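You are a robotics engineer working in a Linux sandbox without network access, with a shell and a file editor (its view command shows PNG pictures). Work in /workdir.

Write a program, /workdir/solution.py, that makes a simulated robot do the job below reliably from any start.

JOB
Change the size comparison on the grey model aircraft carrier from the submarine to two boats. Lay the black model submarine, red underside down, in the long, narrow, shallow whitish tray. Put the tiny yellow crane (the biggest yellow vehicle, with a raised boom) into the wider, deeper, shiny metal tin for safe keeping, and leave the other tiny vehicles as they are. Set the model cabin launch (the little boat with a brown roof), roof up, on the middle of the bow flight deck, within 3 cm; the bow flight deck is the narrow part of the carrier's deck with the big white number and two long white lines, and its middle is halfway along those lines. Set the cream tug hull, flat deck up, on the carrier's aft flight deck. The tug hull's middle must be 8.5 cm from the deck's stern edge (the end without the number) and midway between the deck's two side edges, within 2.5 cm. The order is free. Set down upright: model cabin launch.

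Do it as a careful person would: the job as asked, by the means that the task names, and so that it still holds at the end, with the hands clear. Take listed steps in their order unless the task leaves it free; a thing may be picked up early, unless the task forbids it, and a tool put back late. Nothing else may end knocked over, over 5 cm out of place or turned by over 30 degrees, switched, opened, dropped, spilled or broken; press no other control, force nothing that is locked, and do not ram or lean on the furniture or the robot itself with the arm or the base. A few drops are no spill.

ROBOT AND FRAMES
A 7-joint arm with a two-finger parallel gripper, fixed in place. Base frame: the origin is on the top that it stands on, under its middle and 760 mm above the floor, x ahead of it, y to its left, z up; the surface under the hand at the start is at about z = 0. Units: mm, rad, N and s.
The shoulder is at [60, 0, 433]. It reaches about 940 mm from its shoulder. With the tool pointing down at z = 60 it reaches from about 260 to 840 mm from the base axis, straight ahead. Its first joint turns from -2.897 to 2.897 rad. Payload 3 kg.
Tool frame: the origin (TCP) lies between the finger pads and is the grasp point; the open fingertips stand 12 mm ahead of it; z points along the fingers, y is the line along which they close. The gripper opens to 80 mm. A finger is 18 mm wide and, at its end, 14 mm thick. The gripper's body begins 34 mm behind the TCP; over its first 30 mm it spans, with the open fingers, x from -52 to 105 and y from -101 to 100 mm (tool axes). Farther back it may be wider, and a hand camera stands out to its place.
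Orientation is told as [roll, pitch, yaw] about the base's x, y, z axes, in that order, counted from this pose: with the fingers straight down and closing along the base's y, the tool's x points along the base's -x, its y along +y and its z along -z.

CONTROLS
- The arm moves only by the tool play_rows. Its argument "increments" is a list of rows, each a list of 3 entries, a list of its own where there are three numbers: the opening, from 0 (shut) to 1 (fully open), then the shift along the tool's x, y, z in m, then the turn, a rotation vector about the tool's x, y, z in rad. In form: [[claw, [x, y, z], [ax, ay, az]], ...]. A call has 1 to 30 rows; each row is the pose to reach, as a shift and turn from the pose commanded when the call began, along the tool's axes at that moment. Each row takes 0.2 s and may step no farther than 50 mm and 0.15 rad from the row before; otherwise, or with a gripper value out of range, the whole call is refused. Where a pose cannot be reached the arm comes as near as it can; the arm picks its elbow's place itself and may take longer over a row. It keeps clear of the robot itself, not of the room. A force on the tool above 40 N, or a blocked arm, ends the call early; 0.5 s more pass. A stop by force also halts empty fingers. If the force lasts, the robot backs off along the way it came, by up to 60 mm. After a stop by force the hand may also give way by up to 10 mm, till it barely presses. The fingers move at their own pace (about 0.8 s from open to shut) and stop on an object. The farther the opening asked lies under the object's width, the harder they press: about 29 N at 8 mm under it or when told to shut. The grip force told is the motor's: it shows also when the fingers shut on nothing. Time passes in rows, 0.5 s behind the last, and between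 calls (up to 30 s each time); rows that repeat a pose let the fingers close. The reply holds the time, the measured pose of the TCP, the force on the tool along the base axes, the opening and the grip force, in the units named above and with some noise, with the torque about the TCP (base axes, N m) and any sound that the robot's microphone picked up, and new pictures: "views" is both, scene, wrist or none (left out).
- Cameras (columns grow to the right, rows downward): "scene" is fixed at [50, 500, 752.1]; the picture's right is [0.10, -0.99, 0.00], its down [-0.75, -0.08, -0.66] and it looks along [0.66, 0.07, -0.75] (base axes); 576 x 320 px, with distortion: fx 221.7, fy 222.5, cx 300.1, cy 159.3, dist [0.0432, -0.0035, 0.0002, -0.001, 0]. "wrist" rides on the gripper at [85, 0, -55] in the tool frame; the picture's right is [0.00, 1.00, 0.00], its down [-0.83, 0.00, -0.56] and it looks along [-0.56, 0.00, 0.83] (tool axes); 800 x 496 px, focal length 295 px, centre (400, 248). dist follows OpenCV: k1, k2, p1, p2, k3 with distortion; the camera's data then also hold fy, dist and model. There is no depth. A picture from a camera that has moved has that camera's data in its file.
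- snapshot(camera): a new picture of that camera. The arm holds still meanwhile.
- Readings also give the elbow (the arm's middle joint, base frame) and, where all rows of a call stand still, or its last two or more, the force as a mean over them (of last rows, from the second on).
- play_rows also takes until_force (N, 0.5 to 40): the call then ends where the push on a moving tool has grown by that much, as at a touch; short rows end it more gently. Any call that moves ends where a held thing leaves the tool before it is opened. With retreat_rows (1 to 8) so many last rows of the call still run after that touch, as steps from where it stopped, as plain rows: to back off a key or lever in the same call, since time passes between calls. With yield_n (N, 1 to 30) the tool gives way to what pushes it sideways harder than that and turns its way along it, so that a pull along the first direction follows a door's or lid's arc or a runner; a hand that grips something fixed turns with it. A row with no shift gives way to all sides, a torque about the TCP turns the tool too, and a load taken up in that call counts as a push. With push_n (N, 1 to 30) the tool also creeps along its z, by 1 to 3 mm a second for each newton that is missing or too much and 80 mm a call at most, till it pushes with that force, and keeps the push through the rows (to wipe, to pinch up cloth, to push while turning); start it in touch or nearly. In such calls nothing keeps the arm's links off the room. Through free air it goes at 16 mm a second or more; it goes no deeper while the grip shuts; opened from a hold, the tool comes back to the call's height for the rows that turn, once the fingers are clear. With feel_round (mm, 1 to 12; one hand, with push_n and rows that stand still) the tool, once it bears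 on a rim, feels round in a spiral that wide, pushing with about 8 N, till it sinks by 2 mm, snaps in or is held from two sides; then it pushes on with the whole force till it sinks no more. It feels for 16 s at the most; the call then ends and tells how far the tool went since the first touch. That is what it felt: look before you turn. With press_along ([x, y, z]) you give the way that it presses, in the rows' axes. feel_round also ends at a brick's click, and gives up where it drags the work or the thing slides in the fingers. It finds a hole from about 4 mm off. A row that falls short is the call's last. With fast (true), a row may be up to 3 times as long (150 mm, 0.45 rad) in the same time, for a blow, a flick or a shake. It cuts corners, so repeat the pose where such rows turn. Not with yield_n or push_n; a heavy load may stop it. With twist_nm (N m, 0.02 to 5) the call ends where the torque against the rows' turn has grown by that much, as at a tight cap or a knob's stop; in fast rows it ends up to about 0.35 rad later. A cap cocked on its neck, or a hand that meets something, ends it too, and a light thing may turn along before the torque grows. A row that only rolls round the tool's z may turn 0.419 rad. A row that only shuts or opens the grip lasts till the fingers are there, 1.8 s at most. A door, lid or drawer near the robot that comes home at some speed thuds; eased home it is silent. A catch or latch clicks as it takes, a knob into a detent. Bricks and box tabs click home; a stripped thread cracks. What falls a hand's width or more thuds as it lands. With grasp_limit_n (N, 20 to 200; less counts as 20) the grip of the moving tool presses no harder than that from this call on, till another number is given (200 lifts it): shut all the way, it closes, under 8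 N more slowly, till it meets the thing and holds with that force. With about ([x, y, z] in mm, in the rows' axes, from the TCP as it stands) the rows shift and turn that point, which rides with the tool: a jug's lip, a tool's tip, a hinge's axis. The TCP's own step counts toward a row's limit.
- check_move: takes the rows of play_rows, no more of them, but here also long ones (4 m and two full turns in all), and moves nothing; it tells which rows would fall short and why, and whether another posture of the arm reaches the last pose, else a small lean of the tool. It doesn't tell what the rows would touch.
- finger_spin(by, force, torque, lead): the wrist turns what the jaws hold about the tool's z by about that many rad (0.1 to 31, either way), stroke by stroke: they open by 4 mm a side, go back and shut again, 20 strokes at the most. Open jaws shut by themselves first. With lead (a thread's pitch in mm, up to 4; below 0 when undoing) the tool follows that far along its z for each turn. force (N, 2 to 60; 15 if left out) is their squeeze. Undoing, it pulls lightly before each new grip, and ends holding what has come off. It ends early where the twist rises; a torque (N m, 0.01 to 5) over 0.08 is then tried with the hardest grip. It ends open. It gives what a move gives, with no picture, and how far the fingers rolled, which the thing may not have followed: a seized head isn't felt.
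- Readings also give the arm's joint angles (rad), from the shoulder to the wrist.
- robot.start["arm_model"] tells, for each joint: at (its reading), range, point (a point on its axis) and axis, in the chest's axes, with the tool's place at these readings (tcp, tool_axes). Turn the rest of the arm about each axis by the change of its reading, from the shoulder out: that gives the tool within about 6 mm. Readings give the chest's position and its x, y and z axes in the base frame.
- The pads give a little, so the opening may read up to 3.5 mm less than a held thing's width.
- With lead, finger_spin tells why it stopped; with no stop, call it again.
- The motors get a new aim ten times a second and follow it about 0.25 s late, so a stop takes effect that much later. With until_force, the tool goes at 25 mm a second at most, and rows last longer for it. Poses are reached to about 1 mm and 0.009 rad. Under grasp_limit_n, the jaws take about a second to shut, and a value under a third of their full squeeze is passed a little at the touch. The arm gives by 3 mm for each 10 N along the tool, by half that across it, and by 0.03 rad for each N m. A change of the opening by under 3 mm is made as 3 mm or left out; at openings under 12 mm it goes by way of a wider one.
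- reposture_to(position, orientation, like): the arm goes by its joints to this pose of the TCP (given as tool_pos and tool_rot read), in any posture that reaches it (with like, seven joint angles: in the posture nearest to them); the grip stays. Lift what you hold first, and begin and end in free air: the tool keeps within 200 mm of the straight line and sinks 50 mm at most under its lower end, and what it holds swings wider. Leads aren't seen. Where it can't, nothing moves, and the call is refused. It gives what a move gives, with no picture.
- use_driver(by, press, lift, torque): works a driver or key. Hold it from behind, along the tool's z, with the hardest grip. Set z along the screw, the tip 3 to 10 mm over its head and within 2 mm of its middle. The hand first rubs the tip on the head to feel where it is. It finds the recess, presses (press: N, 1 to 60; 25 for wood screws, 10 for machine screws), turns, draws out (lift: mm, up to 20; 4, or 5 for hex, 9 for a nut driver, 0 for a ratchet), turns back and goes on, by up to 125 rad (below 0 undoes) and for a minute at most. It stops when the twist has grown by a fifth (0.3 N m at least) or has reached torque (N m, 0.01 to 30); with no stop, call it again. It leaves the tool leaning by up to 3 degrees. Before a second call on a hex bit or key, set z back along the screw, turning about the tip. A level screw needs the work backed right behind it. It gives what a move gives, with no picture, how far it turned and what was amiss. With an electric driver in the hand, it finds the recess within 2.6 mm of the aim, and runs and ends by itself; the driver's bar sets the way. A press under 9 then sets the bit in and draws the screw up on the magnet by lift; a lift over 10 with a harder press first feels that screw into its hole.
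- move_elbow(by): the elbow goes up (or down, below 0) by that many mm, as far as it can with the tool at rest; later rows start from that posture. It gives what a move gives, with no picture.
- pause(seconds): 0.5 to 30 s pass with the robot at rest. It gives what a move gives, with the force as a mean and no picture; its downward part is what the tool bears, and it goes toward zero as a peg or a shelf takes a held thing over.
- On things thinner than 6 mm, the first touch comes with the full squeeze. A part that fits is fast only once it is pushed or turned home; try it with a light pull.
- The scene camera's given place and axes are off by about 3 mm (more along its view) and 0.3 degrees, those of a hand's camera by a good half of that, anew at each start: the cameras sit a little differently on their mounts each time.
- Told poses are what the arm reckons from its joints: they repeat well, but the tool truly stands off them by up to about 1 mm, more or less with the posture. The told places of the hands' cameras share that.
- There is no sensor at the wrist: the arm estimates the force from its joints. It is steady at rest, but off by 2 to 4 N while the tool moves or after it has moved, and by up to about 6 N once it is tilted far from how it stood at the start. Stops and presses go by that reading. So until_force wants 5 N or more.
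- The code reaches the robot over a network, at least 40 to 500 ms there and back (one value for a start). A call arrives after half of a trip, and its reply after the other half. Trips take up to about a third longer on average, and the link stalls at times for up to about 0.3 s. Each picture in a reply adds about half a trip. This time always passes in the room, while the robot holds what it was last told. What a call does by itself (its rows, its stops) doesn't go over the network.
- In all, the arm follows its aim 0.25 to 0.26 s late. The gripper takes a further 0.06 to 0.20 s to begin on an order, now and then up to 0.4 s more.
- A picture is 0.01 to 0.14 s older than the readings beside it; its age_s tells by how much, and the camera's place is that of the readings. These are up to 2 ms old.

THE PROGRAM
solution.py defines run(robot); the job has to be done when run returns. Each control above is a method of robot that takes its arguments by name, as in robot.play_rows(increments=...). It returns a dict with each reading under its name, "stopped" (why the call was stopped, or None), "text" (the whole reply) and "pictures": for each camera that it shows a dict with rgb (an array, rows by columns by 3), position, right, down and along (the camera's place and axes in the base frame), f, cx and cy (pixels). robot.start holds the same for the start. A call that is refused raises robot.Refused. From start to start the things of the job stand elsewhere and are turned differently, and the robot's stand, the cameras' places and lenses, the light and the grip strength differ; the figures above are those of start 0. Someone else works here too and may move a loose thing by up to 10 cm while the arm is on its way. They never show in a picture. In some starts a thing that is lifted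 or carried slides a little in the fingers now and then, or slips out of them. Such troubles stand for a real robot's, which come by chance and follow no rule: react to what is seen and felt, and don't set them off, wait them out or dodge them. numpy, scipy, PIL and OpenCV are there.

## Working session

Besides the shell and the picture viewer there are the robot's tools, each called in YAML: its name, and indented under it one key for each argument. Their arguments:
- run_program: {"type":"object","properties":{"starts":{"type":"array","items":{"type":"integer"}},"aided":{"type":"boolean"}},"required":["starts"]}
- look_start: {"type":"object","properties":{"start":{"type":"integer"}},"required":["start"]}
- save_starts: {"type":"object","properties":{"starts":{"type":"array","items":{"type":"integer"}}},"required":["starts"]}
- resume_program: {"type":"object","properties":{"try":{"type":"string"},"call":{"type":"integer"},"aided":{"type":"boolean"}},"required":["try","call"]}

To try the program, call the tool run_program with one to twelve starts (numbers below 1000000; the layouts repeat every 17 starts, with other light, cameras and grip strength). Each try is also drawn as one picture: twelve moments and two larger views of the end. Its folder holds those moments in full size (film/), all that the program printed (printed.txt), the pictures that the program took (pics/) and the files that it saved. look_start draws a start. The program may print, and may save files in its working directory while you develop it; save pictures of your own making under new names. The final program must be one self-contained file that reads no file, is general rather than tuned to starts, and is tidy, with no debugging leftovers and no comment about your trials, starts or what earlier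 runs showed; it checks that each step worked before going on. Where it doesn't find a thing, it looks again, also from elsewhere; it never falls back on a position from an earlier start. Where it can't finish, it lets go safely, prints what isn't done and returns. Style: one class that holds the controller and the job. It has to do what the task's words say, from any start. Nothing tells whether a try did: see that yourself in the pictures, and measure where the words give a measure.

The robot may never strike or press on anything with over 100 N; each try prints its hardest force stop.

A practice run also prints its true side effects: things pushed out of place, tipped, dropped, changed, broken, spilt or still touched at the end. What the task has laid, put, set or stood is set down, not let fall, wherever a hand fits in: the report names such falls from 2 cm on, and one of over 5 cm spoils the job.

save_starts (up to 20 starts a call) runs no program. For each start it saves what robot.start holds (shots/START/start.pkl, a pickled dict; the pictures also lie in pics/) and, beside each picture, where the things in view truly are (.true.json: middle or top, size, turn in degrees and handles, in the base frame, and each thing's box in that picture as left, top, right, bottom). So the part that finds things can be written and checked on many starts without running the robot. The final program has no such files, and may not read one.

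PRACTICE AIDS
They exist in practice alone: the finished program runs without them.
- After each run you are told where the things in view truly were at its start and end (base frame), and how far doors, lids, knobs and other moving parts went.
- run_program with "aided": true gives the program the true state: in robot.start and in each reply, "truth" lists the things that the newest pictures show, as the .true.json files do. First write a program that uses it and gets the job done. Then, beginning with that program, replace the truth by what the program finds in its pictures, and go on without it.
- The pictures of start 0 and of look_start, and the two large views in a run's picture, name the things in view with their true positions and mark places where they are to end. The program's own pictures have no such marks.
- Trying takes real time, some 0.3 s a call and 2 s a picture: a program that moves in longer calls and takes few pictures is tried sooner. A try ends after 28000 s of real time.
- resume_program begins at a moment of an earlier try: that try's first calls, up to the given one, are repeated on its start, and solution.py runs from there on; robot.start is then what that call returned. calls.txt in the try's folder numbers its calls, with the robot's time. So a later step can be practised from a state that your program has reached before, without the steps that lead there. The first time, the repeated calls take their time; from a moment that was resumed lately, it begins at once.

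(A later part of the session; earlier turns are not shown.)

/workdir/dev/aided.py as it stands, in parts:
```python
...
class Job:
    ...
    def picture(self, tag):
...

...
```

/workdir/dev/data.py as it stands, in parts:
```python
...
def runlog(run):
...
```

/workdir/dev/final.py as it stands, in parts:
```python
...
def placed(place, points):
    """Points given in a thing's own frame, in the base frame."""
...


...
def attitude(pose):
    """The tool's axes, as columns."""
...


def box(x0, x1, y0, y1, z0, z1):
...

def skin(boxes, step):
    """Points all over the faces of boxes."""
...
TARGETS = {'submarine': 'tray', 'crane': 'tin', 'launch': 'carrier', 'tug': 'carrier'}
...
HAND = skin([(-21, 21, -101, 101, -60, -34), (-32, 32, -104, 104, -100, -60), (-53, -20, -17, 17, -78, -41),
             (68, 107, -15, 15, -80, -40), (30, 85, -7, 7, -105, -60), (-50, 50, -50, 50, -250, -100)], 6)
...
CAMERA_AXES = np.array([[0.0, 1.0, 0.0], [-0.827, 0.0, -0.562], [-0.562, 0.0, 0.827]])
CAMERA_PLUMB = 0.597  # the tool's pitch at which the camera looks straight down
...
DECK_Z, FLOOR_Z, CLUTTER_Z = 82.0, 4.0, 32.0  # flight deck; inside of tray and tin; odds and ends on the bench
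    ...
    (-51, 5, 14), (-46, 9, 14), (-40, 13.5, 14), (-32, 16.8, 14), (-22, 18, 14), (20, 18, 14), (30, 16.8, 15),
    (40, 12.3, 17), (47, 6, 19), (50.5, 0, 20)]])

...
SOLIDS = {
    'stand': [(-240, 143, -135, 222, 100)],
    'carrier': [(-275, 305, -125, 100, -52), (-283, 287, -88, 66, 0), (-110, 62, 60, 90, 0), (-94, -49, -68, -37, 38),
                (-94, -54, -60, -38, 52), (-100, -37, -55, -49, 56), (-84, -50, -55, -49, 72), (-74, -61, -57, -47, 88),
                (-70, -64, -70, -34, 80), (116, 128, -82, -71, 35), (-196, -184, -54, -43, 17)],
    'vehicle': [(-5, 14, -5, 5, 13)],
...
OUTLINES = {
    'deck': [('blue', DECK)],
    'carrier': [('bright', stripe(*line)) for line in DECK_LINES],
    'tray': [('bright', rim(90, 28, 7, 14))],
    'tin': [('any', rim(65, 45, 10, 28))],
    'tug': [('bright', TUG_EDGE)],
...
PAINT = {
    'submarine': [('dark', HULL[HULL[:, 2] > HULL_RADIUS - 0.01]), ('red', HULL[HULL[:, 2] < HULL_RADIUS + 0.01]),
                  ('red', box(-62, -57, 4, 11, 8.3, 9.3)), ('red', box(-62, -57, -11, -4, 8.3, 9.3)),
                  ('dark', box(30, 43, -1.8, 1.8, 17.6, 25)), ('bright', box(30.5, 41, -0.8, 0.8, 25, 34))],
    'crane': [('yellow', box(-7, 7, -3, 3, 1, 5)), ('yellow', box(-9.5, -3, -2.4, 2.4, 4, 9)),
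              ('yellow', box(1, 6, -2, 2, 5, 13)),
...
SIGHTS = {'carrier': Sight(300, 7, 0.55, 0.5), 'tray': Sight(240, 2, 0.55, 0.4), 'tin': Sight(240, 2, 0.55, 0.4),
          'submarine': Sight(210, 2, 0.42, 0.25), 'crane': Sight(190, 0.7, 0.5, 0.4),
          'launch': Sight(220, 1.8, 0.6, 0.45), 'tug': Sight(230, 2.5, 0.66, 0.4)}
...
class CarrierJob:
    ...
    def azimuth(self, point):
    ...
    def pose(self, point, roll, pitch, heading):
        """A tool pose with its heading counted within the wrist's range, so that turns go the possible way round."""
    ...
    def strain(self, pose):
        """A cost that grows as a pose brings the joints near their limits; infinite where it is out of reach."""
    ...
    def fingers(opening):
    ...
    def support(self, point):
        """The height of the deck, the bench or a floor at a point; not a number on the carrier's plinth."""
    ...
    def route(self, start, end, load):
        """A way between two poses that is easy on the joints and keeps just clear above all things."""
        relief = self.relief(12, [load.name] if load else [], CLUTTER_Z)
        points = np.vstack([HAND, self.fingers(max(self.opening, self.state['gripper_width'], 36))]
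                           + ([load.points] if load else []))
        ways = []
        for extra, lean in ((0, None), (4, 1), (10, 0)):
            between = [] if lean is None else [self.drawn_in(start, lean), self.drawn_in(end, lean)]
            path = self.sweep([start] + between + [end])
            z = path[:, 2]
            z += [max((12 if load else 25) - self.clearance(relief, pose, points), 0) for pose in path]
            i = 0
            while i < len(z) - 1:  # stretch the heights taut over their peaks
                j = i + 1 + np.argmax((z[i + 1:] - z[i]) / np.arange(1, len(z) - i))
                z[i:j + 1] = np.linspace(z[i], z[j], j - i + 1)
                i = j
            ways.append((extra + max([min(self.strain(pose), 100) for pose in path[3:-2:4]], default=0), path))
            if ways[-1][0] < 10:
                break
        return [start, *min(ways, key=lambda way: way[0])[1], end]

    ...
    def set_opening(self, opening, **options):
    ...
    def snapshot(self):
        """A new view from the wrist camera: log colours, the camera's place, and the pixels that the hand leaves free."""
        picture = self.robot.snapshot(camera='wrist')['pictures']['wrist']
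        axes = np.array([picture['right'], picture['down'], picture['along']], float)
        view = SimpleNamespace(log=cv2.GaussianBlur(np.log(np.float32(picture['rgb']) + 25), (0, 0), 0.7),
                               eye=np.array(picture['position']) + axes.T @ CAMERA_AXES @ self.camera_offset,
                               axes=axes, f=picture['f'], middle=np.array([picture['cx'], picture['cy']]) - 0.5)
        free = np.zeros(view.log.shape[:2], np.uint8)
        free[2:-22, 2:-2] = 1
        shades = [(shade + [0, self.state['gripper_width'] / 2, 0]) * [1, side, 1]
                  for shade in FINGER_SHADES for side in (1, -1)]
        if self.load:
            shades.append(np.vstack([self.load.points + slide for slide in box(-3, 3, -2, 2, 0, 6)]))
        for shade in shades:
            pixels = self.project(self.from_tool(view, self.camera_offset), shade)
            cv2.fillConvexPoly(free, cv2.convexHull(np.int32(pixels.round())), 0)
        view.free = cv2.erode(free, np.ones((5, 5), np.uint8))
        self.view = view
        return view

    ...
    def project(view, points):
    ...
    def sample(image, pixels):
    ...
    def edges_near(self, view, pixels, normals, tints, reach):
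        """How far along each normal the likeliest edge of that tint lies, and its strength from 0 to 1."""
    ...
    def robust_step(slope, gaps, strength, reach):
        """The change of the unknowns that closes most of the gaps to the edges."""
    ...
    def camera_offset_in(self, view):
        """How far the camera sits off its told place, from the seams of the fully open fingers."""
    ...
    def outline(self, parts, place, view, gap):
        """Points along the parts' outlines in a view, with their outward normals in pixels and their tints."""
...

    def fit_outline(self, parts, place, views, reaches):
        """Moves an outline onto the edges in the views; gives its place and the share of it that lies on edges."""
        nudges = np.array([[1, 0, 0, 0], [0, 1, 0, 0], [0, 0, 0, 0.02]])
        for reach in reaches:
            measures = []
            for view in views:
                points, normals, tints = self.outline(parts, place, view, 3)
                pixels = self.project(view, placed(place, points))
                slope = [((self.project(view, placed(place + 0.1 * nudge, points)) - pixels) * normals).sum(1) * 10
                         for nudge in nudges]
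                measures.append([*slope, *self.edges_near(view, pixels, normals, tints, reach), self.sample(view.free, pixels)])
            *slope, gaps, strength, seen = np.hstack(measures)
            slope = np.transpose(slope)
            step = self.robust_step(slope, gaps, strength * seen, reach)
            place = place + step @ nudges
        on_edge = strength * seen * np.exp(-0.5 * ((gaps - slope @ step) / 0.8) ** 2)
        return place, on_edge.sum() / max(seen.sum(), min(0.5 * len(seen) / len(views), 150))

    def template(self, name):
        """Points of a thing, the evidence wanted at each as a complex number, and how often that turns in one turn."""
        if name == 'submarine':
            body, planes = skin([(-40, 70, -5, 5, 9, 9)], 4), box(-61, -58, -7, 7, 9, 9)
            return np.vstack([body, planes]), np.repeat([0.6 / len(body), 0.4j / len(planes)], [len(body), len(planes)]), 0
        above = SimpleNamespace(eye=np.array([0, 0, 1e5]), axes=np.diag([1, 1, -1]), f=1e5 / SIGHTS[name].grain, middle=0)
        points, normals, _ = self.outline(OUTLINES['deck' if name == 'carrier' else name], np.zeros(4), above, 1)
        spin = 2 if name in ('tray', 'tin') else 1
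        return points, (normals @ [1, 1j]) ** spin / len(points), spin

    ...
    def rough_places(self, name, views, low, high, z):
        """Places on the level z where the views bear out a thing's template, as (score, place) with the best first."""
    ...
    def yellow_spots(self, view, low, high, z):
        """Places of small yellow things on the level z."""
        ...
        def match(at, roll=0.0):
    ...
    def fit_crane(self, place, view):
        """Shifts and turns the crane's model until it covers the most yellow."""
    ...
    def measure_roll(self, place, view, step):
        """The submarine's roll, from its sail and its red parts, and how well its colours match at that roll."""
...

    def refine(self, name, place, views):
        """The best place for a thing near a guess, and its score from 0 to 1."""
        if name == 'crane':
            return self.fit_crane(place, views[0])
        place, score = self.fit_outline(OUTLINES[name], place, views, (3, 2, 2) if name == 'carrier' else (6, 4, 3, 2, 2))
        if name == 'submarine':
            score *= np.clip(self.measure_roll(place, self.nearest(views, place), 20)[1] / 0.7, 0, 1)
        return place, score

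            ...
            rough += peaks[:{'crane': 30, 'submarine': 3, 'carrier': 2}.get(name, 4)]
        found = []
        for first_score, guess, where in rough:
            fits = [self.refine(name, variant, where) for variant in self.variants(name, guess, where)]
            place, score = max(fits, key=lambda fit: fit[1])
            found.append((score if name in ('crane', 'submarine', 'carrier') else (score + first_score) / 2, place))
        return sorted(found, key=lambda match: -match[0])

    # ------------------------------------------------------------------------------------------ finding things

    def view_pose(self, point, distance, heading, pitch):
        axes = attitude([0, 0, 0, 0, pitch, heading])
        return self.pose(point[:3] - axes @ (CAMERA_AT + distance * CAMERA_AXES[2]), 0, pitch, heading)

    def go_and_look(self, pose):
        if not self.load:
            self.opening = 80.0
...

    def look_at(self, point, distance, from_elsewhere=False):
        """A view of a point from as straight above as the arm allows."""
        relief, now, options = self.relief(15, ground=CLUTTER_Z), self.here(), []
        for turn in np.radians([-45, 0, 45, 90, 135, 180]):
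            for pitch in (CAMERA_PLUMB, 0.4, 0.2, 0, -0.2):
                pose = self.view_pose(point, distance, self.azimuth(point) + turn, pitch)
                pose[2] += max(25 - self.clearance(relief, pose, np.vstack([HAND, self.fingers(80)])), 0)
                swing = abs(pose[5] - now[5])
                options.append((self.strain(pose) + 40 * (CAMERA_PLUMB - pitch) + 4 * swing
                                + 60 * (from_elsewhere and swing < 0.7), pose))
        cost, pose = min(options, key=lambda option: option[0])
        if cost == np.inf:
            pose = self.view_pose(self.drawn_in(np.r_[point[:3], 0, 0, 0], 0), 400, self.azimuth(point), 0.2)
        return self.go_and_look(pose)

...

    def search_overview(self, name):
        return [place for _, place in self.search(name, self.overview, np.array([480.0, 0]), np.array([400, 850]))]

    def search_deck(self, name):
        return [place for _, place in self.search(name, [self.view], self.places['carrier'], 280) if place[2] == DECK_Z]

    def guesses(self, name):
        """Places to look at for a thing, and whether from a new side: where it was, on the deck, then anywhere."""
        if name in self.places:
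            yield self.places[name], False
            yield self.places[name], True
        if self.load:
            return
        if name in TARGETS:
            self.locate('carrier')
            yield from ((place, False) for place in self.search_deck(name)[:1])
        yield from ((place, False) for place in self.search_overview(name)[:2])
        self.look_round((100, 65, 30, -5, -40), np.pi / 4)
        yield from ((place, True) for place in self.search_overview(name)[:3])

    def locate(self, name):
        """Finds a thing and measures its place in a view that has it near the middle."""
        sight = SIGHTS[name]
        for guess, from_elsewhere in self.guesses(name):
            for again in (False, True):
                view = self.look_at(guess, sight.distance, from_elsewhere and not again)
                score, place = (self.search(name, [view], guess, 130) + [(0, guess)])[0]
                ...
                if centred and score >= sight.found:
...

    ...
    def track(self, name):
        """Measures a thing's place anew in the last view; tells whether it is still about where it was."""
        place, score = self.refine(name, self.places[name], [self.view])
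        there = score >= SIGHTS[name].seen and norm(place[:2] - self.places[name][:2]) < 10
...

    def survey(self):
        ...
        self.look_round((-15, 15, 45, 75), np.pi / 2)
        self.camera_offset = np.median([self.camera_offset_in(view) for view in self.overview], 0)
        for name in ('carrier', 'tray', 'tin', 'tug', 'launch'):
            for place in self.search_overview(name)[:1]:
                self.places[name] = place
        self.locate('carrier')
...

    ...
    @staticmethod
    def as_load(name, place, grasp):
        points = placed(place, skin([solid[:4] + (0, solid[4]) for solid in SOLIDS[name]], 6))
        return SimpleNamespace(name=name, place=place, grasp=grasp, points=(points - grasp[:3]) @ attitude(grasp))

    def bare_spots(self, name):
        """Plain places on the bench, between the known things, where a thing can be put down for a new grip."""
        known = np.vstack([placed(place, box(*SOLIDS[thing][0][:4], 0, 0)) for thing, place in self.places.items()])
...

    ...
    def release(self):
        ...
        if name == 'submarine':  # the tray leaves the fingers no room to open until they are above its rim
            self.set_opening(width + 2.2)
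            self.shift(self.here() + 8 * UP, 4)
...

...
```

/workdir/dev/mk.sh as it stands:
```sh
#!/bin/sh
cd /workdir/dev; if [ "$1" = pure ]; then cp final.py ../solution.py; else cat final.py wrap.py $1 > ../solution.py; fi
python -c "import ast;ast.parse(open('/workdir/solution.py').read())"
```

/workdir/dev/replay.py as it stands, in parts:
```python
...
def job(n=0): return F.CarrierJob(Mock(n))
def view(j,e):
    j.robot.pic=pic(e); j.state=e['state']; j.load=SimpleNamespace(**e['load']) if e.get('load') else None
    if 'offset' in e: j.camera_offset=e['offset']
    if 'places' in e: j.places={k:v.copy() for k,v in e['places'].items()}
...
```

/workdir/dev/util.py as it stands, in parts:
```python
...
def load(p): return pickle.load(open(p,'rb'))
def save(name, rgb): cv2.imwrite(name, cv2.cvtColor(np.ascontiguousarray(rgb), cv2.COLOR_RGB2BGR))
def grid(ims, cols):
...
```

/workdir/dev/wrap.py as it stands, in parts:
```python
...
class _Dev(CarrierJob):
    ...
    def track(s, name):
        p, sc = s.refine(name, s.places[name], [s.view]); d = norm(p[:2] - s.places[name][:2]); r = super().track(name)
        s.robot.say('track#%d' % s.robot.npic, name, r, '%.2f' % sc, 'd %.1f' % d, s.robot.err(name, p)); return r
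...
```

```bash
cd /workdir/runs; cut -c1-200 008_start0/say.txt; echo; cut -c1-200 008_start8/say.txt | grep -v "search.*carrier" | head -75
```

```text
  11.4 search#4 carrier 4 0.85 [636.23 404.89  82.     1.57] err [ 0.9 -0.2  0. ] 0° tilt None rival ['0.20'] cpu 1.5
  11.4 search#4 tray 4 0.71 [323.13 153.79   0.     1.63] err [ 2.1 -1.   0. ] 179° tilt None rival ['0.62', '0.53'] cpu 3.9
  11.4 search#4 tin 4 0.71 [392.56 482.36   0.     2.04] err [-0.1 -1.6  0. ] -178° tilt 0 rival ['0.55', '0.51'] cpu 2.6
  11.4 search#4 tug 4 0.84 [362.17 682.94   0.     1.66] err [ 0.9 -0.2  0. ] 0° tilt 0 rival ['0.62', '0.57'] cpu 3.3
  11.4 search#4 launch 4 0.81 [248.92 446.73   0.     1.56] err [-3.7 -0.1  0. ] 179° tilt 0 rival ['0.47', '0.46'] cpu 1.8
  28.2 search#5 carrier 1 0.90 [636.74 405.01  82.     1.57] err [ 1.  -0.7  0. ] 0° tilt None rival ['0.17'] cpu 0.5
  28.2 search#5 submarine 1 0.72 [619.69 214.56  82.     1.62] err [-0.5 -0.7  0. ] 0° tilt 0 rival ['0.28', '0.05'] cpu 2.6
  28.2    roll 0
  28.2 search#5 crane 1 0.85 [624.44 387.81  82.     1.95] err [-0.8 -1.2  0. ] -5° tilt 0 rival ['0.12', '-0.19'] cpu 0.4
  28.2    vehicles [[33.0, -3.0], [68.0, 9.0]] crane [-17.  12.   0.]
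  35.0 search#6 submarine 1 0.77 [619.32 214.42  82.     1.62] err [-0.6 -0.3  0. ] 0° tilt 0 rival ['0.17', '0.10'] cpu 2.6
  35.0    roll 0
  40.5 search#7 tray 1 0.83 [324.84 154.71   0.     1.63] err [1.3 0.8 0. ] 179° tilt None rival ['0.53', '0.38'] cpu 0.3
  40.5 plan submarine tray 55 (array([ 6. ,  0. ,  4.5, 34. ,  0. ]), 0, 0, array([324.8, 154.7,   4. ,   1.6])) cpu 0.3
  44.1 track#8 submarine True 0.68 d 0.6 err [-1.   0.1  0. ] 0° tilt 0
  47.3 track#9 submarine True 0.60 d 0.2 err [-1.1 -0.1  0. ] 0° tilt 0
  50.1 track#10 submarine True 0.51 d 0.8 err [-0.4 -0.   0. ] 0° tilt 0
  56.9 track#11 tray True 0.54 d 0.7 err [0.8 0.3 0. ] 179° tilt None
  63.6 release [323.9 161.1  21.1   0.   -0.    1.6] w 17.3 F [0.6, -0.2, -0.1]
  66.8    TRUTH moved model submarine [324.0, 157.0, 21.0] -86.0 -> [324.0, 157.0, 29.0] -86.0 8
  68.0    TRUTH moved model submarine [324.0, 157.0, 29.0] -86.0 -> [324.0, 157.0, 21.0] -86.0 8
  72.4 search#12 submarine 1 0.77 [324.83 155.49   4.     1.64] err [-1.6 -0.7  1. ] 0° tilt 8 rival ['0.09'] cpu 1.9
  72.4    roll -6
  72.4 track#12 tray True 0.92 d 0.5 err [ 1.1 -0.5  0. ] 179° tilt None
  77.5 search#13 crane 1 0.93 [624.03 386.84  82.     2.02] err [-1.5 -0.4  0. ] -1° tilt 0 rival ['0.33', '-0.07'] cpu 0.8
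  77.5    vehicles [[33.0, -3.0], [38.0, 14.0], [67.0, 10.0]] crane [-18.  13.   0.]
  80.9 search#14 tin 1 0.71 [393.74 481.7    0.     2.03] err [ 1.1 -0.8  0. ] -179° tilt 0 rival ['0.45', '0.41'] cpu 0.3
  80.9 plan crane tin 55 (array([-1. ,  0. ,  2.5, 23. ,  0. ]), 3, 0, array([393.7, 481.7,   4. ,   2.8])) cpu 0.1
  90.4 track#15 crane True 0.79 d 1.8 err [ 0.3 -0.2  0. ] -5° tilt 0
  93.6 track#16 crane True 0.77 d 0.5 err [ 0.7 -0.4  0. ] -5° tilt 0
  96.3 track#17 crane True 0.62 d 0.5 err [ 0.3 -0.2  0. ] -5° tilt 0
 102.9 track#18 tin True 0.63 d 1.4 err [1.3 0.5 0. ] -179° tilt 0
 109.6 release [395.5 482.2  19.4   0.    0.   -0.3] w 6.5 F [-0.5, 0.1, -0.1]
 115.8 search#19 crane 1 0.94 [395.2  482.31   4.     2.84] err [-0.4  0.6  0. ] 0° tilt 0 rival [] cpu 0.1
 115.8 track#19 tin True 0.62 d 0.9 err [0.4 0.9 0. ] -179° tilt 0
 117.9 search#20 launch 1 0.87 [248.53 447.29   0.     1.57] err [-4.3 -0.5  0. ] -179° tilt 0 rival ['0.24', '0.24'] cpu 0.1
 122.8 search#21 carrier 1 0.91 [636.67 404.39  82.     1.57] err [ 0.4 -0.7  0. ] 0° tilt None rival ['0.18'] cpu 0.5
 122.8 plan launch carrier 55 (array([ 0. ,  0. ,  2.5, 36. ,  0. ]), 0, 18, array([652.7, 577.4,  82. ,   4. ])) cpu 2.6
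 129.5 track#22 launch True 0.91 d 1.3 err [-3.3  0.4  0. ] 179° tilt 0
 132.7 track#23 launch True 0.87 d 0.2 err [-3.2  0.3  0. ] 179° tilt 0
 135.4 track#24 launch True 0.74 d 0.5 err [-2.7  0.3  0. ] -179° tilt 0
 144.7 track#25 carrier True 0.92 d 0.6 err [ 0.9 -0.4  0. ] 0° tilt None
 151.4 release [651.8 575.8  98.7   0.    0.3   4. ] w 18.5 F [0.4, 1.2, 1.7]
 156.3 search#26 launch 1 0.86 [652.14 576.09  82.     0.88] err [-3.3  1.   0. ] 0° tilt 0 rival ['0.43', '0.41'] cpu 0.1
 156.3 track#26 carrier True 0.87 d 0.1 err [ 0.5 -0.8  0. ] 0° tilt None
 159.2 search#27 tug 1 0.83 [362.43 683.24   0.     1.66] err [ 1.2 -0.5  0. ] 0° tilt 0 rival ['0.54', '0.52'] cpu 0.4
 162.7 search#28 carrier 1 0.88 [636.97 404.69  82.     1.57] err [ 0.7 -1.   0. ] 0° tilt None rival ['0.16'] cpu 0.5
 162.7 plan tug carrier 55 (array([ 0. ,  0. ,  2.5, 54. ,  0. ]), 0, 0, array([638. , 213.7,  82. ,   1.6])) cpu 0.1
 168.9 track#29 tug True 0.71 d 4.4 err [-3.2 -0.5  0. ] 0° tilt 0
 172.0 track#30 tug True 0.61 d 0.2 err [-3.  -0.5  0. ] 0° tilt 0
 174.9 track#31 tug True 0.50 d 0.1 err [-3.  -0.4  0. ] 0° tilt 0
 183.4 track#32 carrier True 0.67 d 5.5 err [0.7 4.5 0. ] 1° tilt None
 190.3 release [638.6 214.2  97.2   0.    0.    1.6] w 34.6 F [-0.5, -0.2, 1.2]
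 195.9 search#33 tug 1 0.81 [639.56 217.17  82.     1.57] err [ 0.2 -0.6  0. ] 0° tilt 0 rival ['0.49', '0.48'] cpu 0.3
 195.9 track#33 carrier True 0.64 d 1.0 err [-0.2 -0.6  0. ] 0° tilt None
 199.3 search#34 submarine 1 0.73 [325.48 155.28   4.     1.64] err [-1.8 -1.4  1. ] 0° tilt 8 rival ['0.07'] cpu 1.7
 199.3    roll -9
 199.3 track#34 tray True 0.94 d 0.8 err [1.4 0.2 0. ] 179° tilt None
 204.1 search#35 crane 1 0.91 [396.13 481.67   4.     2.84] err [-1.5  0.9  0. ] 0° tilt 0 rival ['-0.09'] cpu 0.3
 204.1 track#35 tin True 0.55 d 1.0 err [-0.3  1.5  0. ] -179° tilt 0
 208.3 search#36 launch 1 0.86 [652.36 575.04  82.     0.87] err [-4.   0.1  0. ] 0° tilt 0 rival ['0.43', '0.42'] cpu 0.1
 208.3 track#36 carrier True 0.84 d 0.8 err [-0.1 -0.9  0. ] 0° tilt None
 213.4 search#37 tug 1 0.82 [639.84 218.13  82.     7.86] err [ 1.1 -0.8  0. ] 0° tilt 0 rival ['0.48', '0.48'] cpu 0.4
 213.4 track#37 carrier True 0.72 d 0.5 err [ 1.1 -0.7  0. ] 0° tilt None

  11.0 search#4 tray 4 0.56 [ 740.14 -402.86    0.      0.79] err [-151.  -463.3    0. ] -16° tilt None rival ['0.55', '0.49'] cpu 3.8
  11.0 search#4 tin 4 0.69 [667.04 139.9    0.     2.1 ] err [ 0.5 -1.4  0. ] -179° tilt 0 rival ['0.59', '0.55'] cpu 2.6
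  11.0 search#4 tug 4 0.87 [796.26 267.21   0.     0.88] err [-1.7  0.8  0. ] 0° tilt 0 rival ['0.60', '0.58'] cpu 3.3
  11.0 search#4 launch 4 0.77 [588.39 -16.6    0.     0.77] err [-3.4 -1.4  0. ] 178° tilt 0 rival ['0.53', '0.51'] cpu 1.8
  30.2 search#5 submarine 1 0.17 [ 695.27 -231.59   82.      2.28] err [ 60.7 -39.9   0. ] 82° tilt 0 rival ['0.17', '0.12'] cpu 2.9
  30.2    roll 24
  30.2 search#5 crane 1 0.78 [ 751.39 -130.8    82.      1.19] err [ 0.3 -0.3  0. ] -3° tilt 0 rival ['0.30', '0.13'] cpu 0.4
  30.2    vehicles [[34.0, -3.0], [68.0, 10.0]] crane [-16.  13.   0.]
  35.9 search#6 submarine 1 0.39 [ 543.75 -145.15    0.      2.33] err [ 23.6 130.5 -82. ] 85° tilt 0 rival ['0.35', '0.15'] cpu 2.5
  45.4 search#7 submarine 1 0.19 [ 646.25 -229.07   82.      0.8 ] err [29.8 -1.8  0. ] -2° tilt 0 rival ['0.18', '0.16'] cpu 5.1
  52.7 search#8 submarine 1 0.75 [ 624.09 -250.49   82.      0.83] err [-1.   0.4  0. ] 0° tilt 0 rival ['0.37', '0.21'] cpu 2.4
  57.9 search#9 submarine 1 0.76 [ 624.06 -250.5    82.      0.84] err [-1.   0.4  0. ] 0° tilt 0 rival ['0.10', '0.09'] cpu 2.5
  57.9    roll 0
  63.0 search#10 tray 1 0.53 [ 680.83 -340.69    0.      0.78] err [-124.  -381.7    0. ] -17° tilt None rival ['0.52', '0.51'] cpu 0.4
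  65.0 search#11 tray 1 0.51 [ 745.41 -406.59    0.      0.78] err [-151.9 -469.7    0. ] -17° tilt None rival ['0.49', '0.47'] cpu 0.4
  69.3 search#12 tray 1 0.51 [ 681.87 -340.36    0.      0.78] err [-123.2 -382.5    0. ] -17° tilt None rival ['0.50', '0.50'] cpu 0.4
  71.6 search#13 tray 1 0.51 [ 746.67 -405.4     0.      0.78] err [-150.2 -470.2    0. ] -17° tilt None rival ['0.33', '0.32'] cpu 0.4
  71.6 search#13 tray 4 0.56 [ 740.14 -402.86    0.      0.79] err [-151.  -463.3    0. ] -16° tilt None rival ['0.55', '0.49'] cpu 3.4
  77.2 search#14 tray 1 0.52 [ 681.7  -340.79    0.      0.78] err [-123.7 -382.5    0. ] -17° tilt None rival ['0.51', '0.41'] cpu 0.4
  79.3 search#15 tray 1 0.51 [ 746.51 -404.76    0.      0.78] err [-149.7 -469.8    0. ] -17° tilt None rival ['0.33', '0.32'] cpu 0.4
  86.4 search#16 tray 1 0.84 [400.57 -52.91   0.     1.07] err [-1.5  0.8  0. ] 0° tilt None rival ['0.37', '0.37'] cpu 0.4
  86.4 plan submarine tray 55 (array([ 6. ,  0. ,  4.5, 34. ,  0. ]), 0, 0, array([400.6, -52.9,   4. ,   1.1])) cpu 0.2
  89.9 track#17 submarine True 0.65 d 0.4 err [-0.9  0.8  0. ] 0° tilt 0
  93.0 track#18 submarine True 0.60 d 0.5 err [-0.9  0.3  0. ] 0° tilt 0
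  95.9 track#19 submarine True 0.49 d 0.7 err [-0.2  0.4  0. ] 0° tilt 0
 102.4 track#20 tray True 0.57 d 0.2 err [-1.6  0.8  0. ] 0° tilt None
 109.2    STOP stopped in row 15: the force on the tool changed by as much as was ask [403.5, -48.1, 23.9] [-0.2, 0.6, 3.6] 17.1 None
 109.2 release [403.5 -48.1  23.9  -0.   -0.    1.1] w 17.1 F [-0.2, 0.6, 3.6]
 112.2    TRUTH moved model submarine [401.0, -53.0, 21.0] -118.0 -> [401.0, -53.0, 28.0] -118.0 7
 113.6    TRUTH moved model submarine [401.0, -53.0, 28.0] -118.0 -> [401.0, -53.0, 21.0] -118.0 7
 117.9 search#21 submarine 1 0.76 [399.09 -53.12   4.     1.08] err [-1.   1.6  1. ] 0° tilt 7 rival ['0.02', '0.00'] cpu 1.8
 117.9    roll 6
 117.9 track#21 tray True 0.79 d 1.2 err [-1.1  0.2  0. ] 0° tilt None
 122.7 search#22 crane 1 0.93 [ 750.16 -130.87   82.      1.19] err [-0.1  0.8  0. ] -3° tilt 0 rival ['0.29', '-0.08'] cpu 0.7
 122.7    vehicles [[33.0, -2.0], [40.0, 15.0], [68.0, 11.0]] crane [-17.  14.   0.]
 126.0 search#23 tin 1 0.70 [668.14 139.57   0.     2.08] err [ 1.3 -0.6  0. ] 179° tilt 0 rival ['0.50', '0.41'] cpu 0.3
 126.0 plan crane tin 55 (array([-1. ,  0. ,  2.5, 23. ,  0. ]), 3, 0, array([668.1, 139.6,   4. ,   2.1])) cpu 0.1
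 133.9 track#24 crane True 0.76 d 2.7 err [2.6 0.7 0. ] -3° tilt 0
 137.0 track#25 crane True 0.75 d 0.7 err [1.9 1.  0. ] -3° tilt 0
 139.8 track#26 crane True 0.46 d 1.0 err [1.  0.7 0. ] -3° tilt 0
 145.9 track#27 tin True 0.59 d 2.5 err [-0.4  1.2  0. ] -179° tilt 0
 152.4 release [669.1 141.5  21.8   0.   -0.   -1. ] w 4.0 F [-0.8, -0.5, 7.9]
 158.5 search#28 crane 1 0.95 [668.56 141.84   4.     2.02] err [1.5 0.8 0. ] -6° tilt 0 rival [] cpu 0.1
 158.5 track#28 tin True 0.48 d 0.7 err [0.3 0.9 0. ] -179° tilt 0
 160.7 search#29 launch 1 0.84 [589.68 -14.86   0.     0.78] err [-5.5 -1.7  0. ] 179° tilt 0 rival ['0.41', '0.41'] cpu 0.1
 166.2 plan launch carrier 55 (array([ 0. ,  0. ,  2.5, 36. ,  0. ]), 0, 25, array([904. , -17.6,  82. ,   3.2])) cpu 3.3
 172.6 track#31 launch True 0.86 d 1.6 err [-4.1 -1.1  0. ] 179° tilt 0
 175.6 track#32 launch True 0.83 d 0.4 err [-4.  -0.7  0. ] 179° tilt 0
 178.4 track#33 launch True 0.73 d 0.2 err [-4.2 -0.8  0. ] 179° tilt 0
 187.1 track#34 carrier True 0.84 d 0.5 err [-0.1  0.8  0. ] 0° tilt None
 193.8 release [903.7 -17.4  98.1  -0.    0.4   3.2] w 18.4 F [0.0, -0.3, 1.2]
 198.4 search#35 launch 1 0.85 [904.21 -16.99  82.     0.1 ] err [-3.8  0.3  0. ] 0° tilt 0 rival ['0.41', '0.35'] cpu 0.1
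 198.4 track#35 carrier True 0.85 d 0.7 err [-0.2  0.6  0. ] 0° tilt None
 201.2 search#36 tug 1 0.79 [799.94 270.51   0.     0.88] err [3.2 0.1 0. ] 0° tilt 0 rival ['0.56', '0.51'] cpu 0.3
 204.6 plan tug carrier 55 (array([-14. ,   0. ,   2.5,  54. ,   6. ]), 0, -10, array([ 637.6, -263.6,   82. ,    0.8])) cpu 0.5
 211.2 track#38 tug True 0.53 d 1.8 err [1.4 0.5 0. ] 0° tilt 0
 214.2 track#39 tug True 0.40 d 2.1 err [-0.7  0.4  0. ] 0° tilt 0
 217.0 track#40 tug False 0.38 d 1.6 err [-2.2  0.8  0. ] 0° tilt 0
 217.0 LET_GO RuntimeError('it is no longer where it was') None
 223.9 search#41 tug 1 0.76 [798.89 268.76   0.     4.  ] err [ 1.2 -0.2  0. ] 179° tilt 0 rival ['0.54', '0.53'] cpu 0.4
 227.6 plan tug carrier 55 (array([12. ,  0. ,  2.5, 54. ,  6. ]), 3, -10, array([ 637.6, -263.8,   82. ,    3.9])) cpu 0.6
 234.2 track#43 tug True 0.40 d 1.9 err [-0.6  0.6  0. ] -178° tilt 0
 237.2 track#44 tug False 0.35 d 2.6 err [-3.1  0.1  0. ] 179° tilt 0
 237.2 LET_GO RuntimeError('it is no longer where it was') None
 244.2 search#45 tug 1 0.77 [799.74 268.48   0.     4.03] err [ 1.5 -1.   0. ] -179° tilt 0 rival ['0.54', '0.53'] cpu 0.4
 247.8 plan tug carrier 55 (array([12. ,  0. ,  2.5, 54. ,  6. ]), 3, -10, array([ 637.2, -264.3,   82. ,    3.9])) cpu 0.5
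 254.4 track#47 tug True 0.44 d 1.9 err [0.6 0.6 0. ] -179° tilt 0
 257.4 track#48 tug False 0.35 d 2.3 err [2.9 1.  0. ] 179° tilt 0
 257.4 LET_GO RuntimeError('it is no longer where it was') None
 264.4 search#49 tug 1 0.77 [799.66 268.27   0.     4.02] err [ 1.3 -1.1  0. ] -179° tilt 0 rival ['0.54', '0.53'] cpu 0.4
 268.0 plan tug carrier 55 (array([12. ,  0. ,  2.5, 54. ,  6. ]), 3, -10, array([ 637.4, -264.4,   82. ,    3.9])) cpu 0.5
 274.6 track#51 tug True 0.44 d 1.8 err [0.7 0.6 0. ] -179° tilt 0
 277.6 track#52 tug False 0.40 d 1.9 err [2.5 0.2 0. ] -179° tilt 0
 277.6 LET_GO RuntimeError('it is no longer where it was') None
 284.6 search#53 tug 1 0.77 [799.4  268.6    0.     0.86] err [ 1.4 -0.7  0. ] 0° tilt 0 rival ['0.55', '0.54'] cpu 0.4
```

```bash
cd /workdir/dev && cat > show.py <<'E'
from replay import *; from util import *
def overlay(j,v,name,p,im,col=(0,255,0)):
    if name=='crane': pts=np.vstack([q for _,q in F.PAINT['crane']])
    else: pts=j.outline(F.OUTLINES[name],p,v,4)[0]
    return j.project(v,F.placed(p,pts))
def crop(j,v,name,p,r=None,size=400,dots=True):
    uv=overlay(j,v,name,p,None); c=(uv.min(0)+uv.max(0))/2; r=r or (uv.max(0)-uv.min(0)).max()/2+15; s=size/2/r
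    im=cv2.warpAffine(v.rgb//np.where(v.free>0,1,2).astype(np.uint8)[...,None],np.array([[s,0,s*(r-c[0])],[0,s,s*(r-c[1])]]),(size,size),flags=cv2.INTER_CUBIC)
    if dots:
        for q in (uv-c+r)*s: cv2.circle(im,tuple(np.round(q).astype(int).tolist()),1,(0,255,0),-1)
    return im
if __name__=='__main__':
    L=runlog(sys.argv[1]); j=job(); ims=[]
    for a in sys.argv[2:]:
        k,*name=a.split(':'); e=L[int(k)-1]; v=view(j,e)
        ims.append(crop(j,v,name[0],j.refine(name[0],j.places[name[0]],[v])[0]) if name else v.rgb)
    save('/tmp/a.png',grid(ims,4 if name else 2))
E
python show.py 008_start8 1 2 3 5; cp /tmp/a.png /tmp/b.png; python show.py 008_start8 38:tug 39:tug 40:tug 41:tug 43:tug 44:tug 20:tray 27:tin; grep -n " 6[0-9]\.[0-9] s" ../runs/008_start0/calls.txt
```

```text
28:28 63.6 s play_rows
29:29 65.3 s play_rows
30:30 66.8 s play_rows
31:31 68.0 s play_rows
```

View /tmp/b.png

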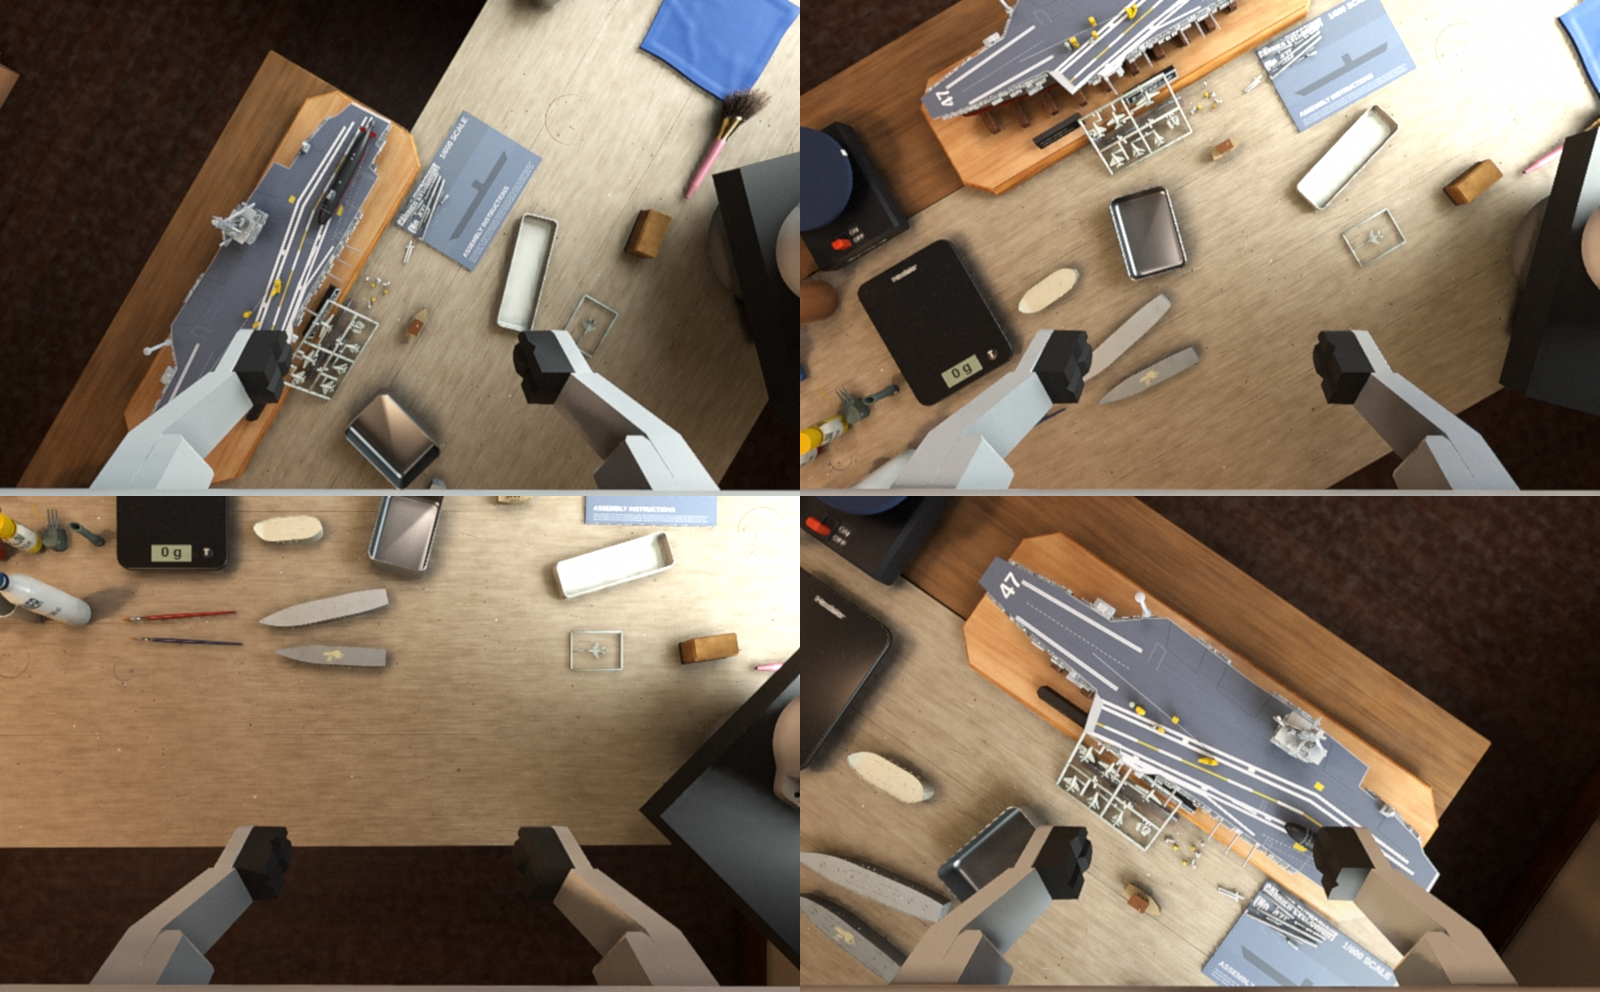

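View /tmp/a.png

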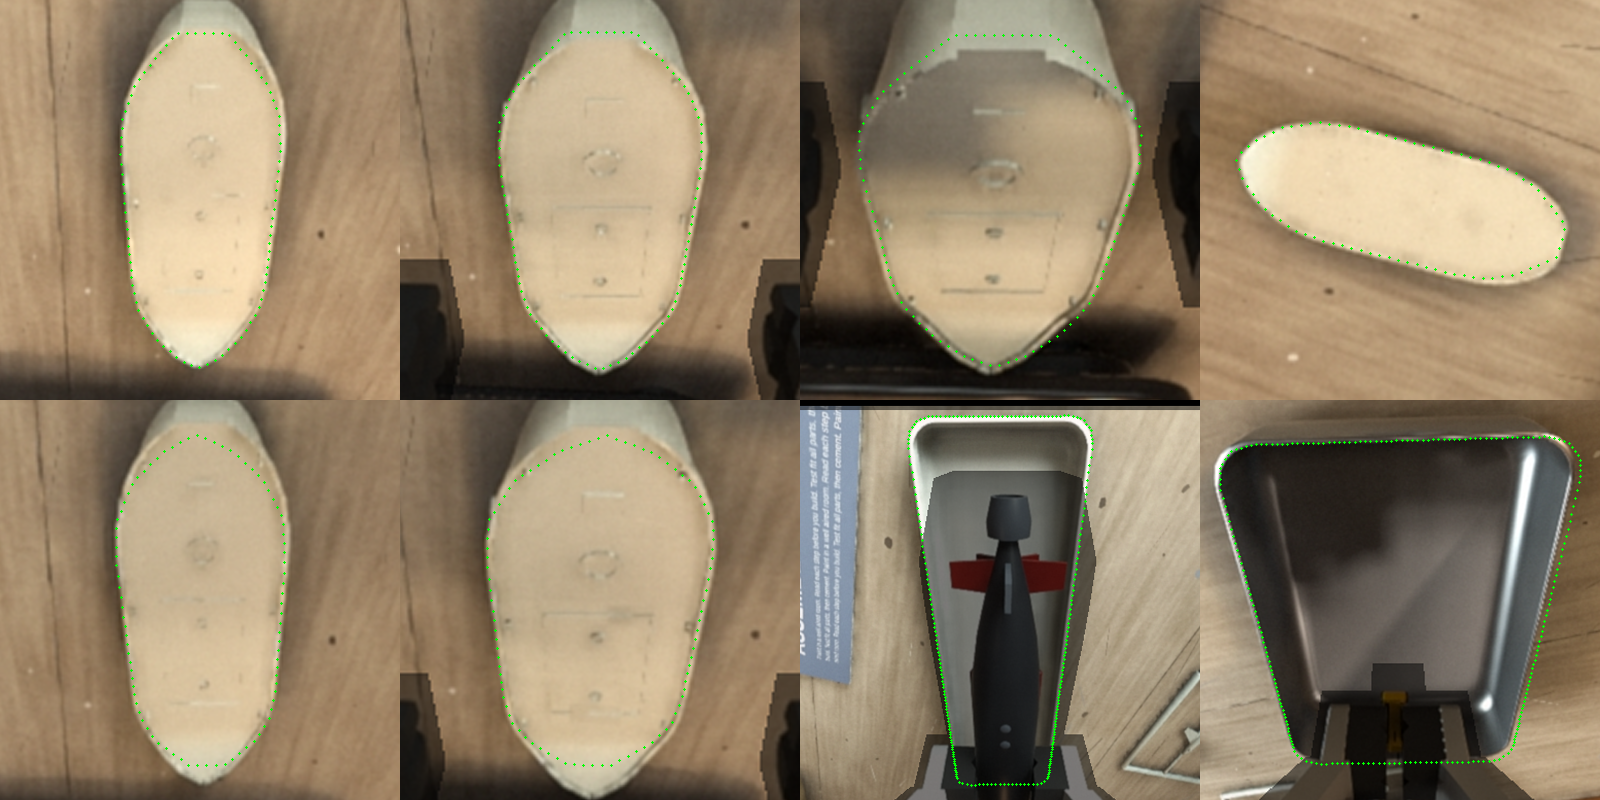

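```bash
cd /workdir/dev && python - <<'E'
s=open('final.py').read()
def cut(a,b): return s[s.index(a):s.index(b)]
s=s.replace(cut("    def fit_outline(","    def template("),'''    def fit_outline(self, parts, place, view, reaches):
        """Moves an outline onto the edges in a view; gives its place and the share of it that lies on edges."""
        nudges = np.array([[1, 0, 0, 0], [0, 1, 0, 0], [0, 0, 0, 0.02]])
        zoom = np.clip(200 / norm(view.eye - place[:3]), 1, 3)
        for reach in reaches:
            points, normals, tints = self.outline(parts, place, view, 3)
            pixels = self.project(view, placed(place, points))
            slope = np.stack([((self.project(view, placed(place + 0.1 * nudge, points)) - pixels) * normals).sum(1)
                              for nudge in nudges], 1) * 10 / zoom
            gaps, strength = self.edges_near(view, pixels, normals * zoom, tints, reach)
            seen = self.sample(view.free, pixels)
            step = self.robust_step(slope, gaps, strength * seen, reach)
            place = place + step @ nudges
        on_edge = strength * seen * np.exp(-0.5 * ((gaps - slope @ step) / 0.8) ** 2)
        return place, on_edge.sum() / max(seen.sum(), min(0.6 * len(seen), 150))

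''')
s=s.replace(cut("    def refine(","    # ------------------------------------------------------------------------------------------ finding things"),'''    def refine(self, name, place, view):
        """The best place for a thing near a guess, and its score from 0 to 1."""
        if name == 'crane':
            return self.fit_crane(place, view)
        place, score = self.fit_outline(OUTLINES[name], place, view, (3, 2, 2) if name == 'carrier' else (6, 4, 3, 2, 2))
        if name == 'submarine':
            score *= np.clip(self.measure_roll(place, view, 20)[1] / 0.7, 0, 1)
        return place, score

    def variants(self, name, place, view):
        """Guesses to refine for one rough place, since lines and shadows lie close beside the true edges."""
        if name == 'carrier':
            place, _ = self.fit_outline(OUTLINES['deck'], place, view, (10, 6, 3, 2))
            offsets = [(0, side, turn) for side in (-8, -4, 0, 4, 8) for turn in (-0.02, 0, 0.02)]
        elif name == 'submarine':
            offsets = [(0, 60 * turn, turn) for turn in (-0.1, -0.05, 0, 0.05, 0.1)]
            offsets += [(along, side, flip) for along, side in ((-12, 0), (12, 0), (0, -5), (0, 5)) for flip in (0, np.pi)]
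        else:
            offsets = [(0, 0, turn) for turn in np.linspace(0, 2 * np.pi, {'crane': 6, 'tug': 2}.get(name, 1), endpoint=False)]
        return [np.r_[placed(place, [along, side, 0]), place[3] + turn] for along, side, turn in offsets]

    def search(self, name, views, middle, half):
        """Places round a middle where a thing may be, as (score, place) with the best first."""
        size = np.abs(SOLIDS[name][0][:2]).max()
        low, high = middle[:2] - half - size, middle[:2] + half + size
        rough = []
        for z in {'carrier': [DECK_Z], 'tray': [0.0], 'tin': [0.0]}.get(name, [0.0, DECK_Z]):
            if name == 'crane':
                peaks = [(0, spot) for view in views for spot in self.yellow_spots(view, low, high, z)]
            else:
                peaks = self.rough_places(name, views, low, high, z)
            peaks = [(score, place) for score, place in peaks if 150 < norm(place[:2] - self.centre) < 920]
            if name in TARGETS:
                peaks = [(score, np.r_[place[:2], self.support(place), place[3]]) for score, place in peaks
                         if abs(self.support(place) - z) <= FLOOR_Z]
            rough += peaks[:{'crane': 30, 'submarine': 3, 'carrier': 2}.get(name, 5)]
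        found = []
        for rough_score, guess in rough:
            showing = [view for view in views if self.sample(view.free, self.project(view, guess[None, :3])).all()]
            fits = [self.refine(name, variant, view) for view in sorted(showing, key=lambda v: norm(v.eye - guess[:3]))[:2]
                    for variant in self.variants(name, guess, view)]
            place, score = max(fits, key=lambda fit: fit[1], default=(guess, 0))
            found.append((score if name in ('crane', 'submarine', 'carrier') else (score + rough_score) / 2, place))
        return sorted(found, key=lambda match: -match[0])

''')
s=s.replace("self.refine(name, self.places[name], [self.view])","self.refine(name, self.places[name], self.view)")
# tug silhouette
s=s.replace("""    (40, 12.3, 17), (47, 6, 19), (50.5, 0, 20)]])""","""    (40, 12.3, 17), (47, 6, 19), (50.5, 0, 20), (-49, 4, 0), (-38, 10, 0), (-22, 14, 0), (20, 14, 0), (42, 1, 0)]])""")
# load mask
s=s.replace("""        if self.load:
            shades.append(np.vstack([self.load.points + slide for slide in box(-3, 3, -2, 2, 0, 6)]))
        for shade in shades:
""","""        for shade in shades + (self.load.parts if self.load else []):
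""")
s=s.replace(cut("    def as_load(","    def bare_spots("),'''    def as_load(name, place, grasp):
        """A thing in the fingers, with points of its parts in the tool's frame."""
        parts = [(placed(place, skin([solid[:4] + (0, solid[4])], 6)) - grasp[:3]) @ attitude(grasp) for solid in SOLIDS[name]]
        return SimpleNamespace(name=name, place=place, grasp=grasp, parts=parts)

''')
s=s.replace("""        points = np.vstack([HAND, self.fingers(max(self.opening, self.state['gripper_width'], 36))]
                           + ([load.points] if load else []))
""","""        fingers = self.fingers(max(self.opening, self.state['gripper_width'], 36))
        points = np.vstack([HAND, fingers] + (load.parts if load else []))
""")
# looks
s=s.replace('''    def look_at(self, point, distance, from_elsewhere=False):
        """A view of a point from as straight above as the arm allows."""
''','''    def look_at(self, name, point, from_elsewhere):
        """A view of a place from as straight above as the arm allows, the carrier lying across the picture."""
''')
s=s.replace("pose = self.view_pose(point, distance, self.azimuth(point) + turn, pitch)","pose = self.view_pose(point, SIGHTS[name].distance, self.azimuth(point) + turn, pitch)")
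s=s.replace("""                options.append((self.strain(pose) + 40 * (CAMERA_PLUMB - pitch) + 4 * swing
                                + 60 * (from_elsewhere and swing < 0.7), pose))
""","""                cost = self.strain(pose) + 40 * (CAMERA_PLUMB - pitch) + 4 * swing + 60 * (from_elsewhere and swing < 0.7)
                options.append((cost + 30 * (name == 'carrier') * abs(np.cos(pose[5] - point[3])), pose))
""")
s=s.replace("self.look_at(guess, sight.distance, from_elsewhere and not again)","self.look_at(name, guess, from_elsewhere and not again)")
s=s.replace(cut("    def search_overview(","    def guesses("),'''    def search_overview(self, name):
        found = self.search(name, self.overview, np.array([480.0, 0]), np.array([400, 850]))
        return [place for score, place in found if score >= SIGHTS[name].seen]

    def search_deck(self, name):
        found = self.search(name, [self.view], self.places['carrier'], 280)
        return [place for score, place in found if score >= SIGHTS[name].seen and place[2] == DECK_Z]

''')
s=s.replace("""        self.camera_offset = np.median([self.camera_offset_in(view) for view in self.overview], 0)
""","""        self.camera_offset = np.median([self.camera_offset_in(view) for view in self.overview], 0)
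        for view in self.overview:
            view.eye += view.axes.T @ CAMERA_AXES @ self.camera_offset
""")
s=s.replace("self.set_opening(width + 2.2)","self.set_opening(width + 3.1)")
open('final.py','w').write(s)
w=open('wrap.py').read().replace("s.refine(name, s.places[name], [s.view])","s.refine(name, s.places[name], s.view)"); open('wrap.py','w').write(w)
w=open('show.py').read().replace("j.places[name[0]],[v])","j.places[name[0]],v)"); open('show.py','w').write(w)
w=open('replay.py').read().replace("    if 'offset' in e","    if j.load and not hasattr(j.load,'parts'): j.load=j.as_load(j.load.name,j.load.place,j.load.grasp)\n    if 'offset' in e"); open('replay.py','w').write(w)
E
python show.py 008_start8 38:tug 39:tug 40:tug 41:tug 43:tug 44:tug 20:tray 27:tin
cat > ../solution.py <<'E'
def run(robot):
    def go(o,z,n=2):
        r=robot.play_rows(increments=[[o/80,[0,0,z/1000*(i+1)/n],[0,0,0]] for i in range(n)])
        print(o,z,r['gripper_width'],r['grip_force'],r['ft_force'],[(t['name'],t.get('centre'),t.get('tilt')) for t in robot.snapshot(camera='wrist')['truth'] if t['name'] in('model submarine','weighing tray')])
    w=robot.start['gripper_width']; print(w)
    go(w+3.1,0); go(w+3.1,-8,3); go(w+12,0); go(w+12,-60,5)
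E
```

```text
(no output)
```

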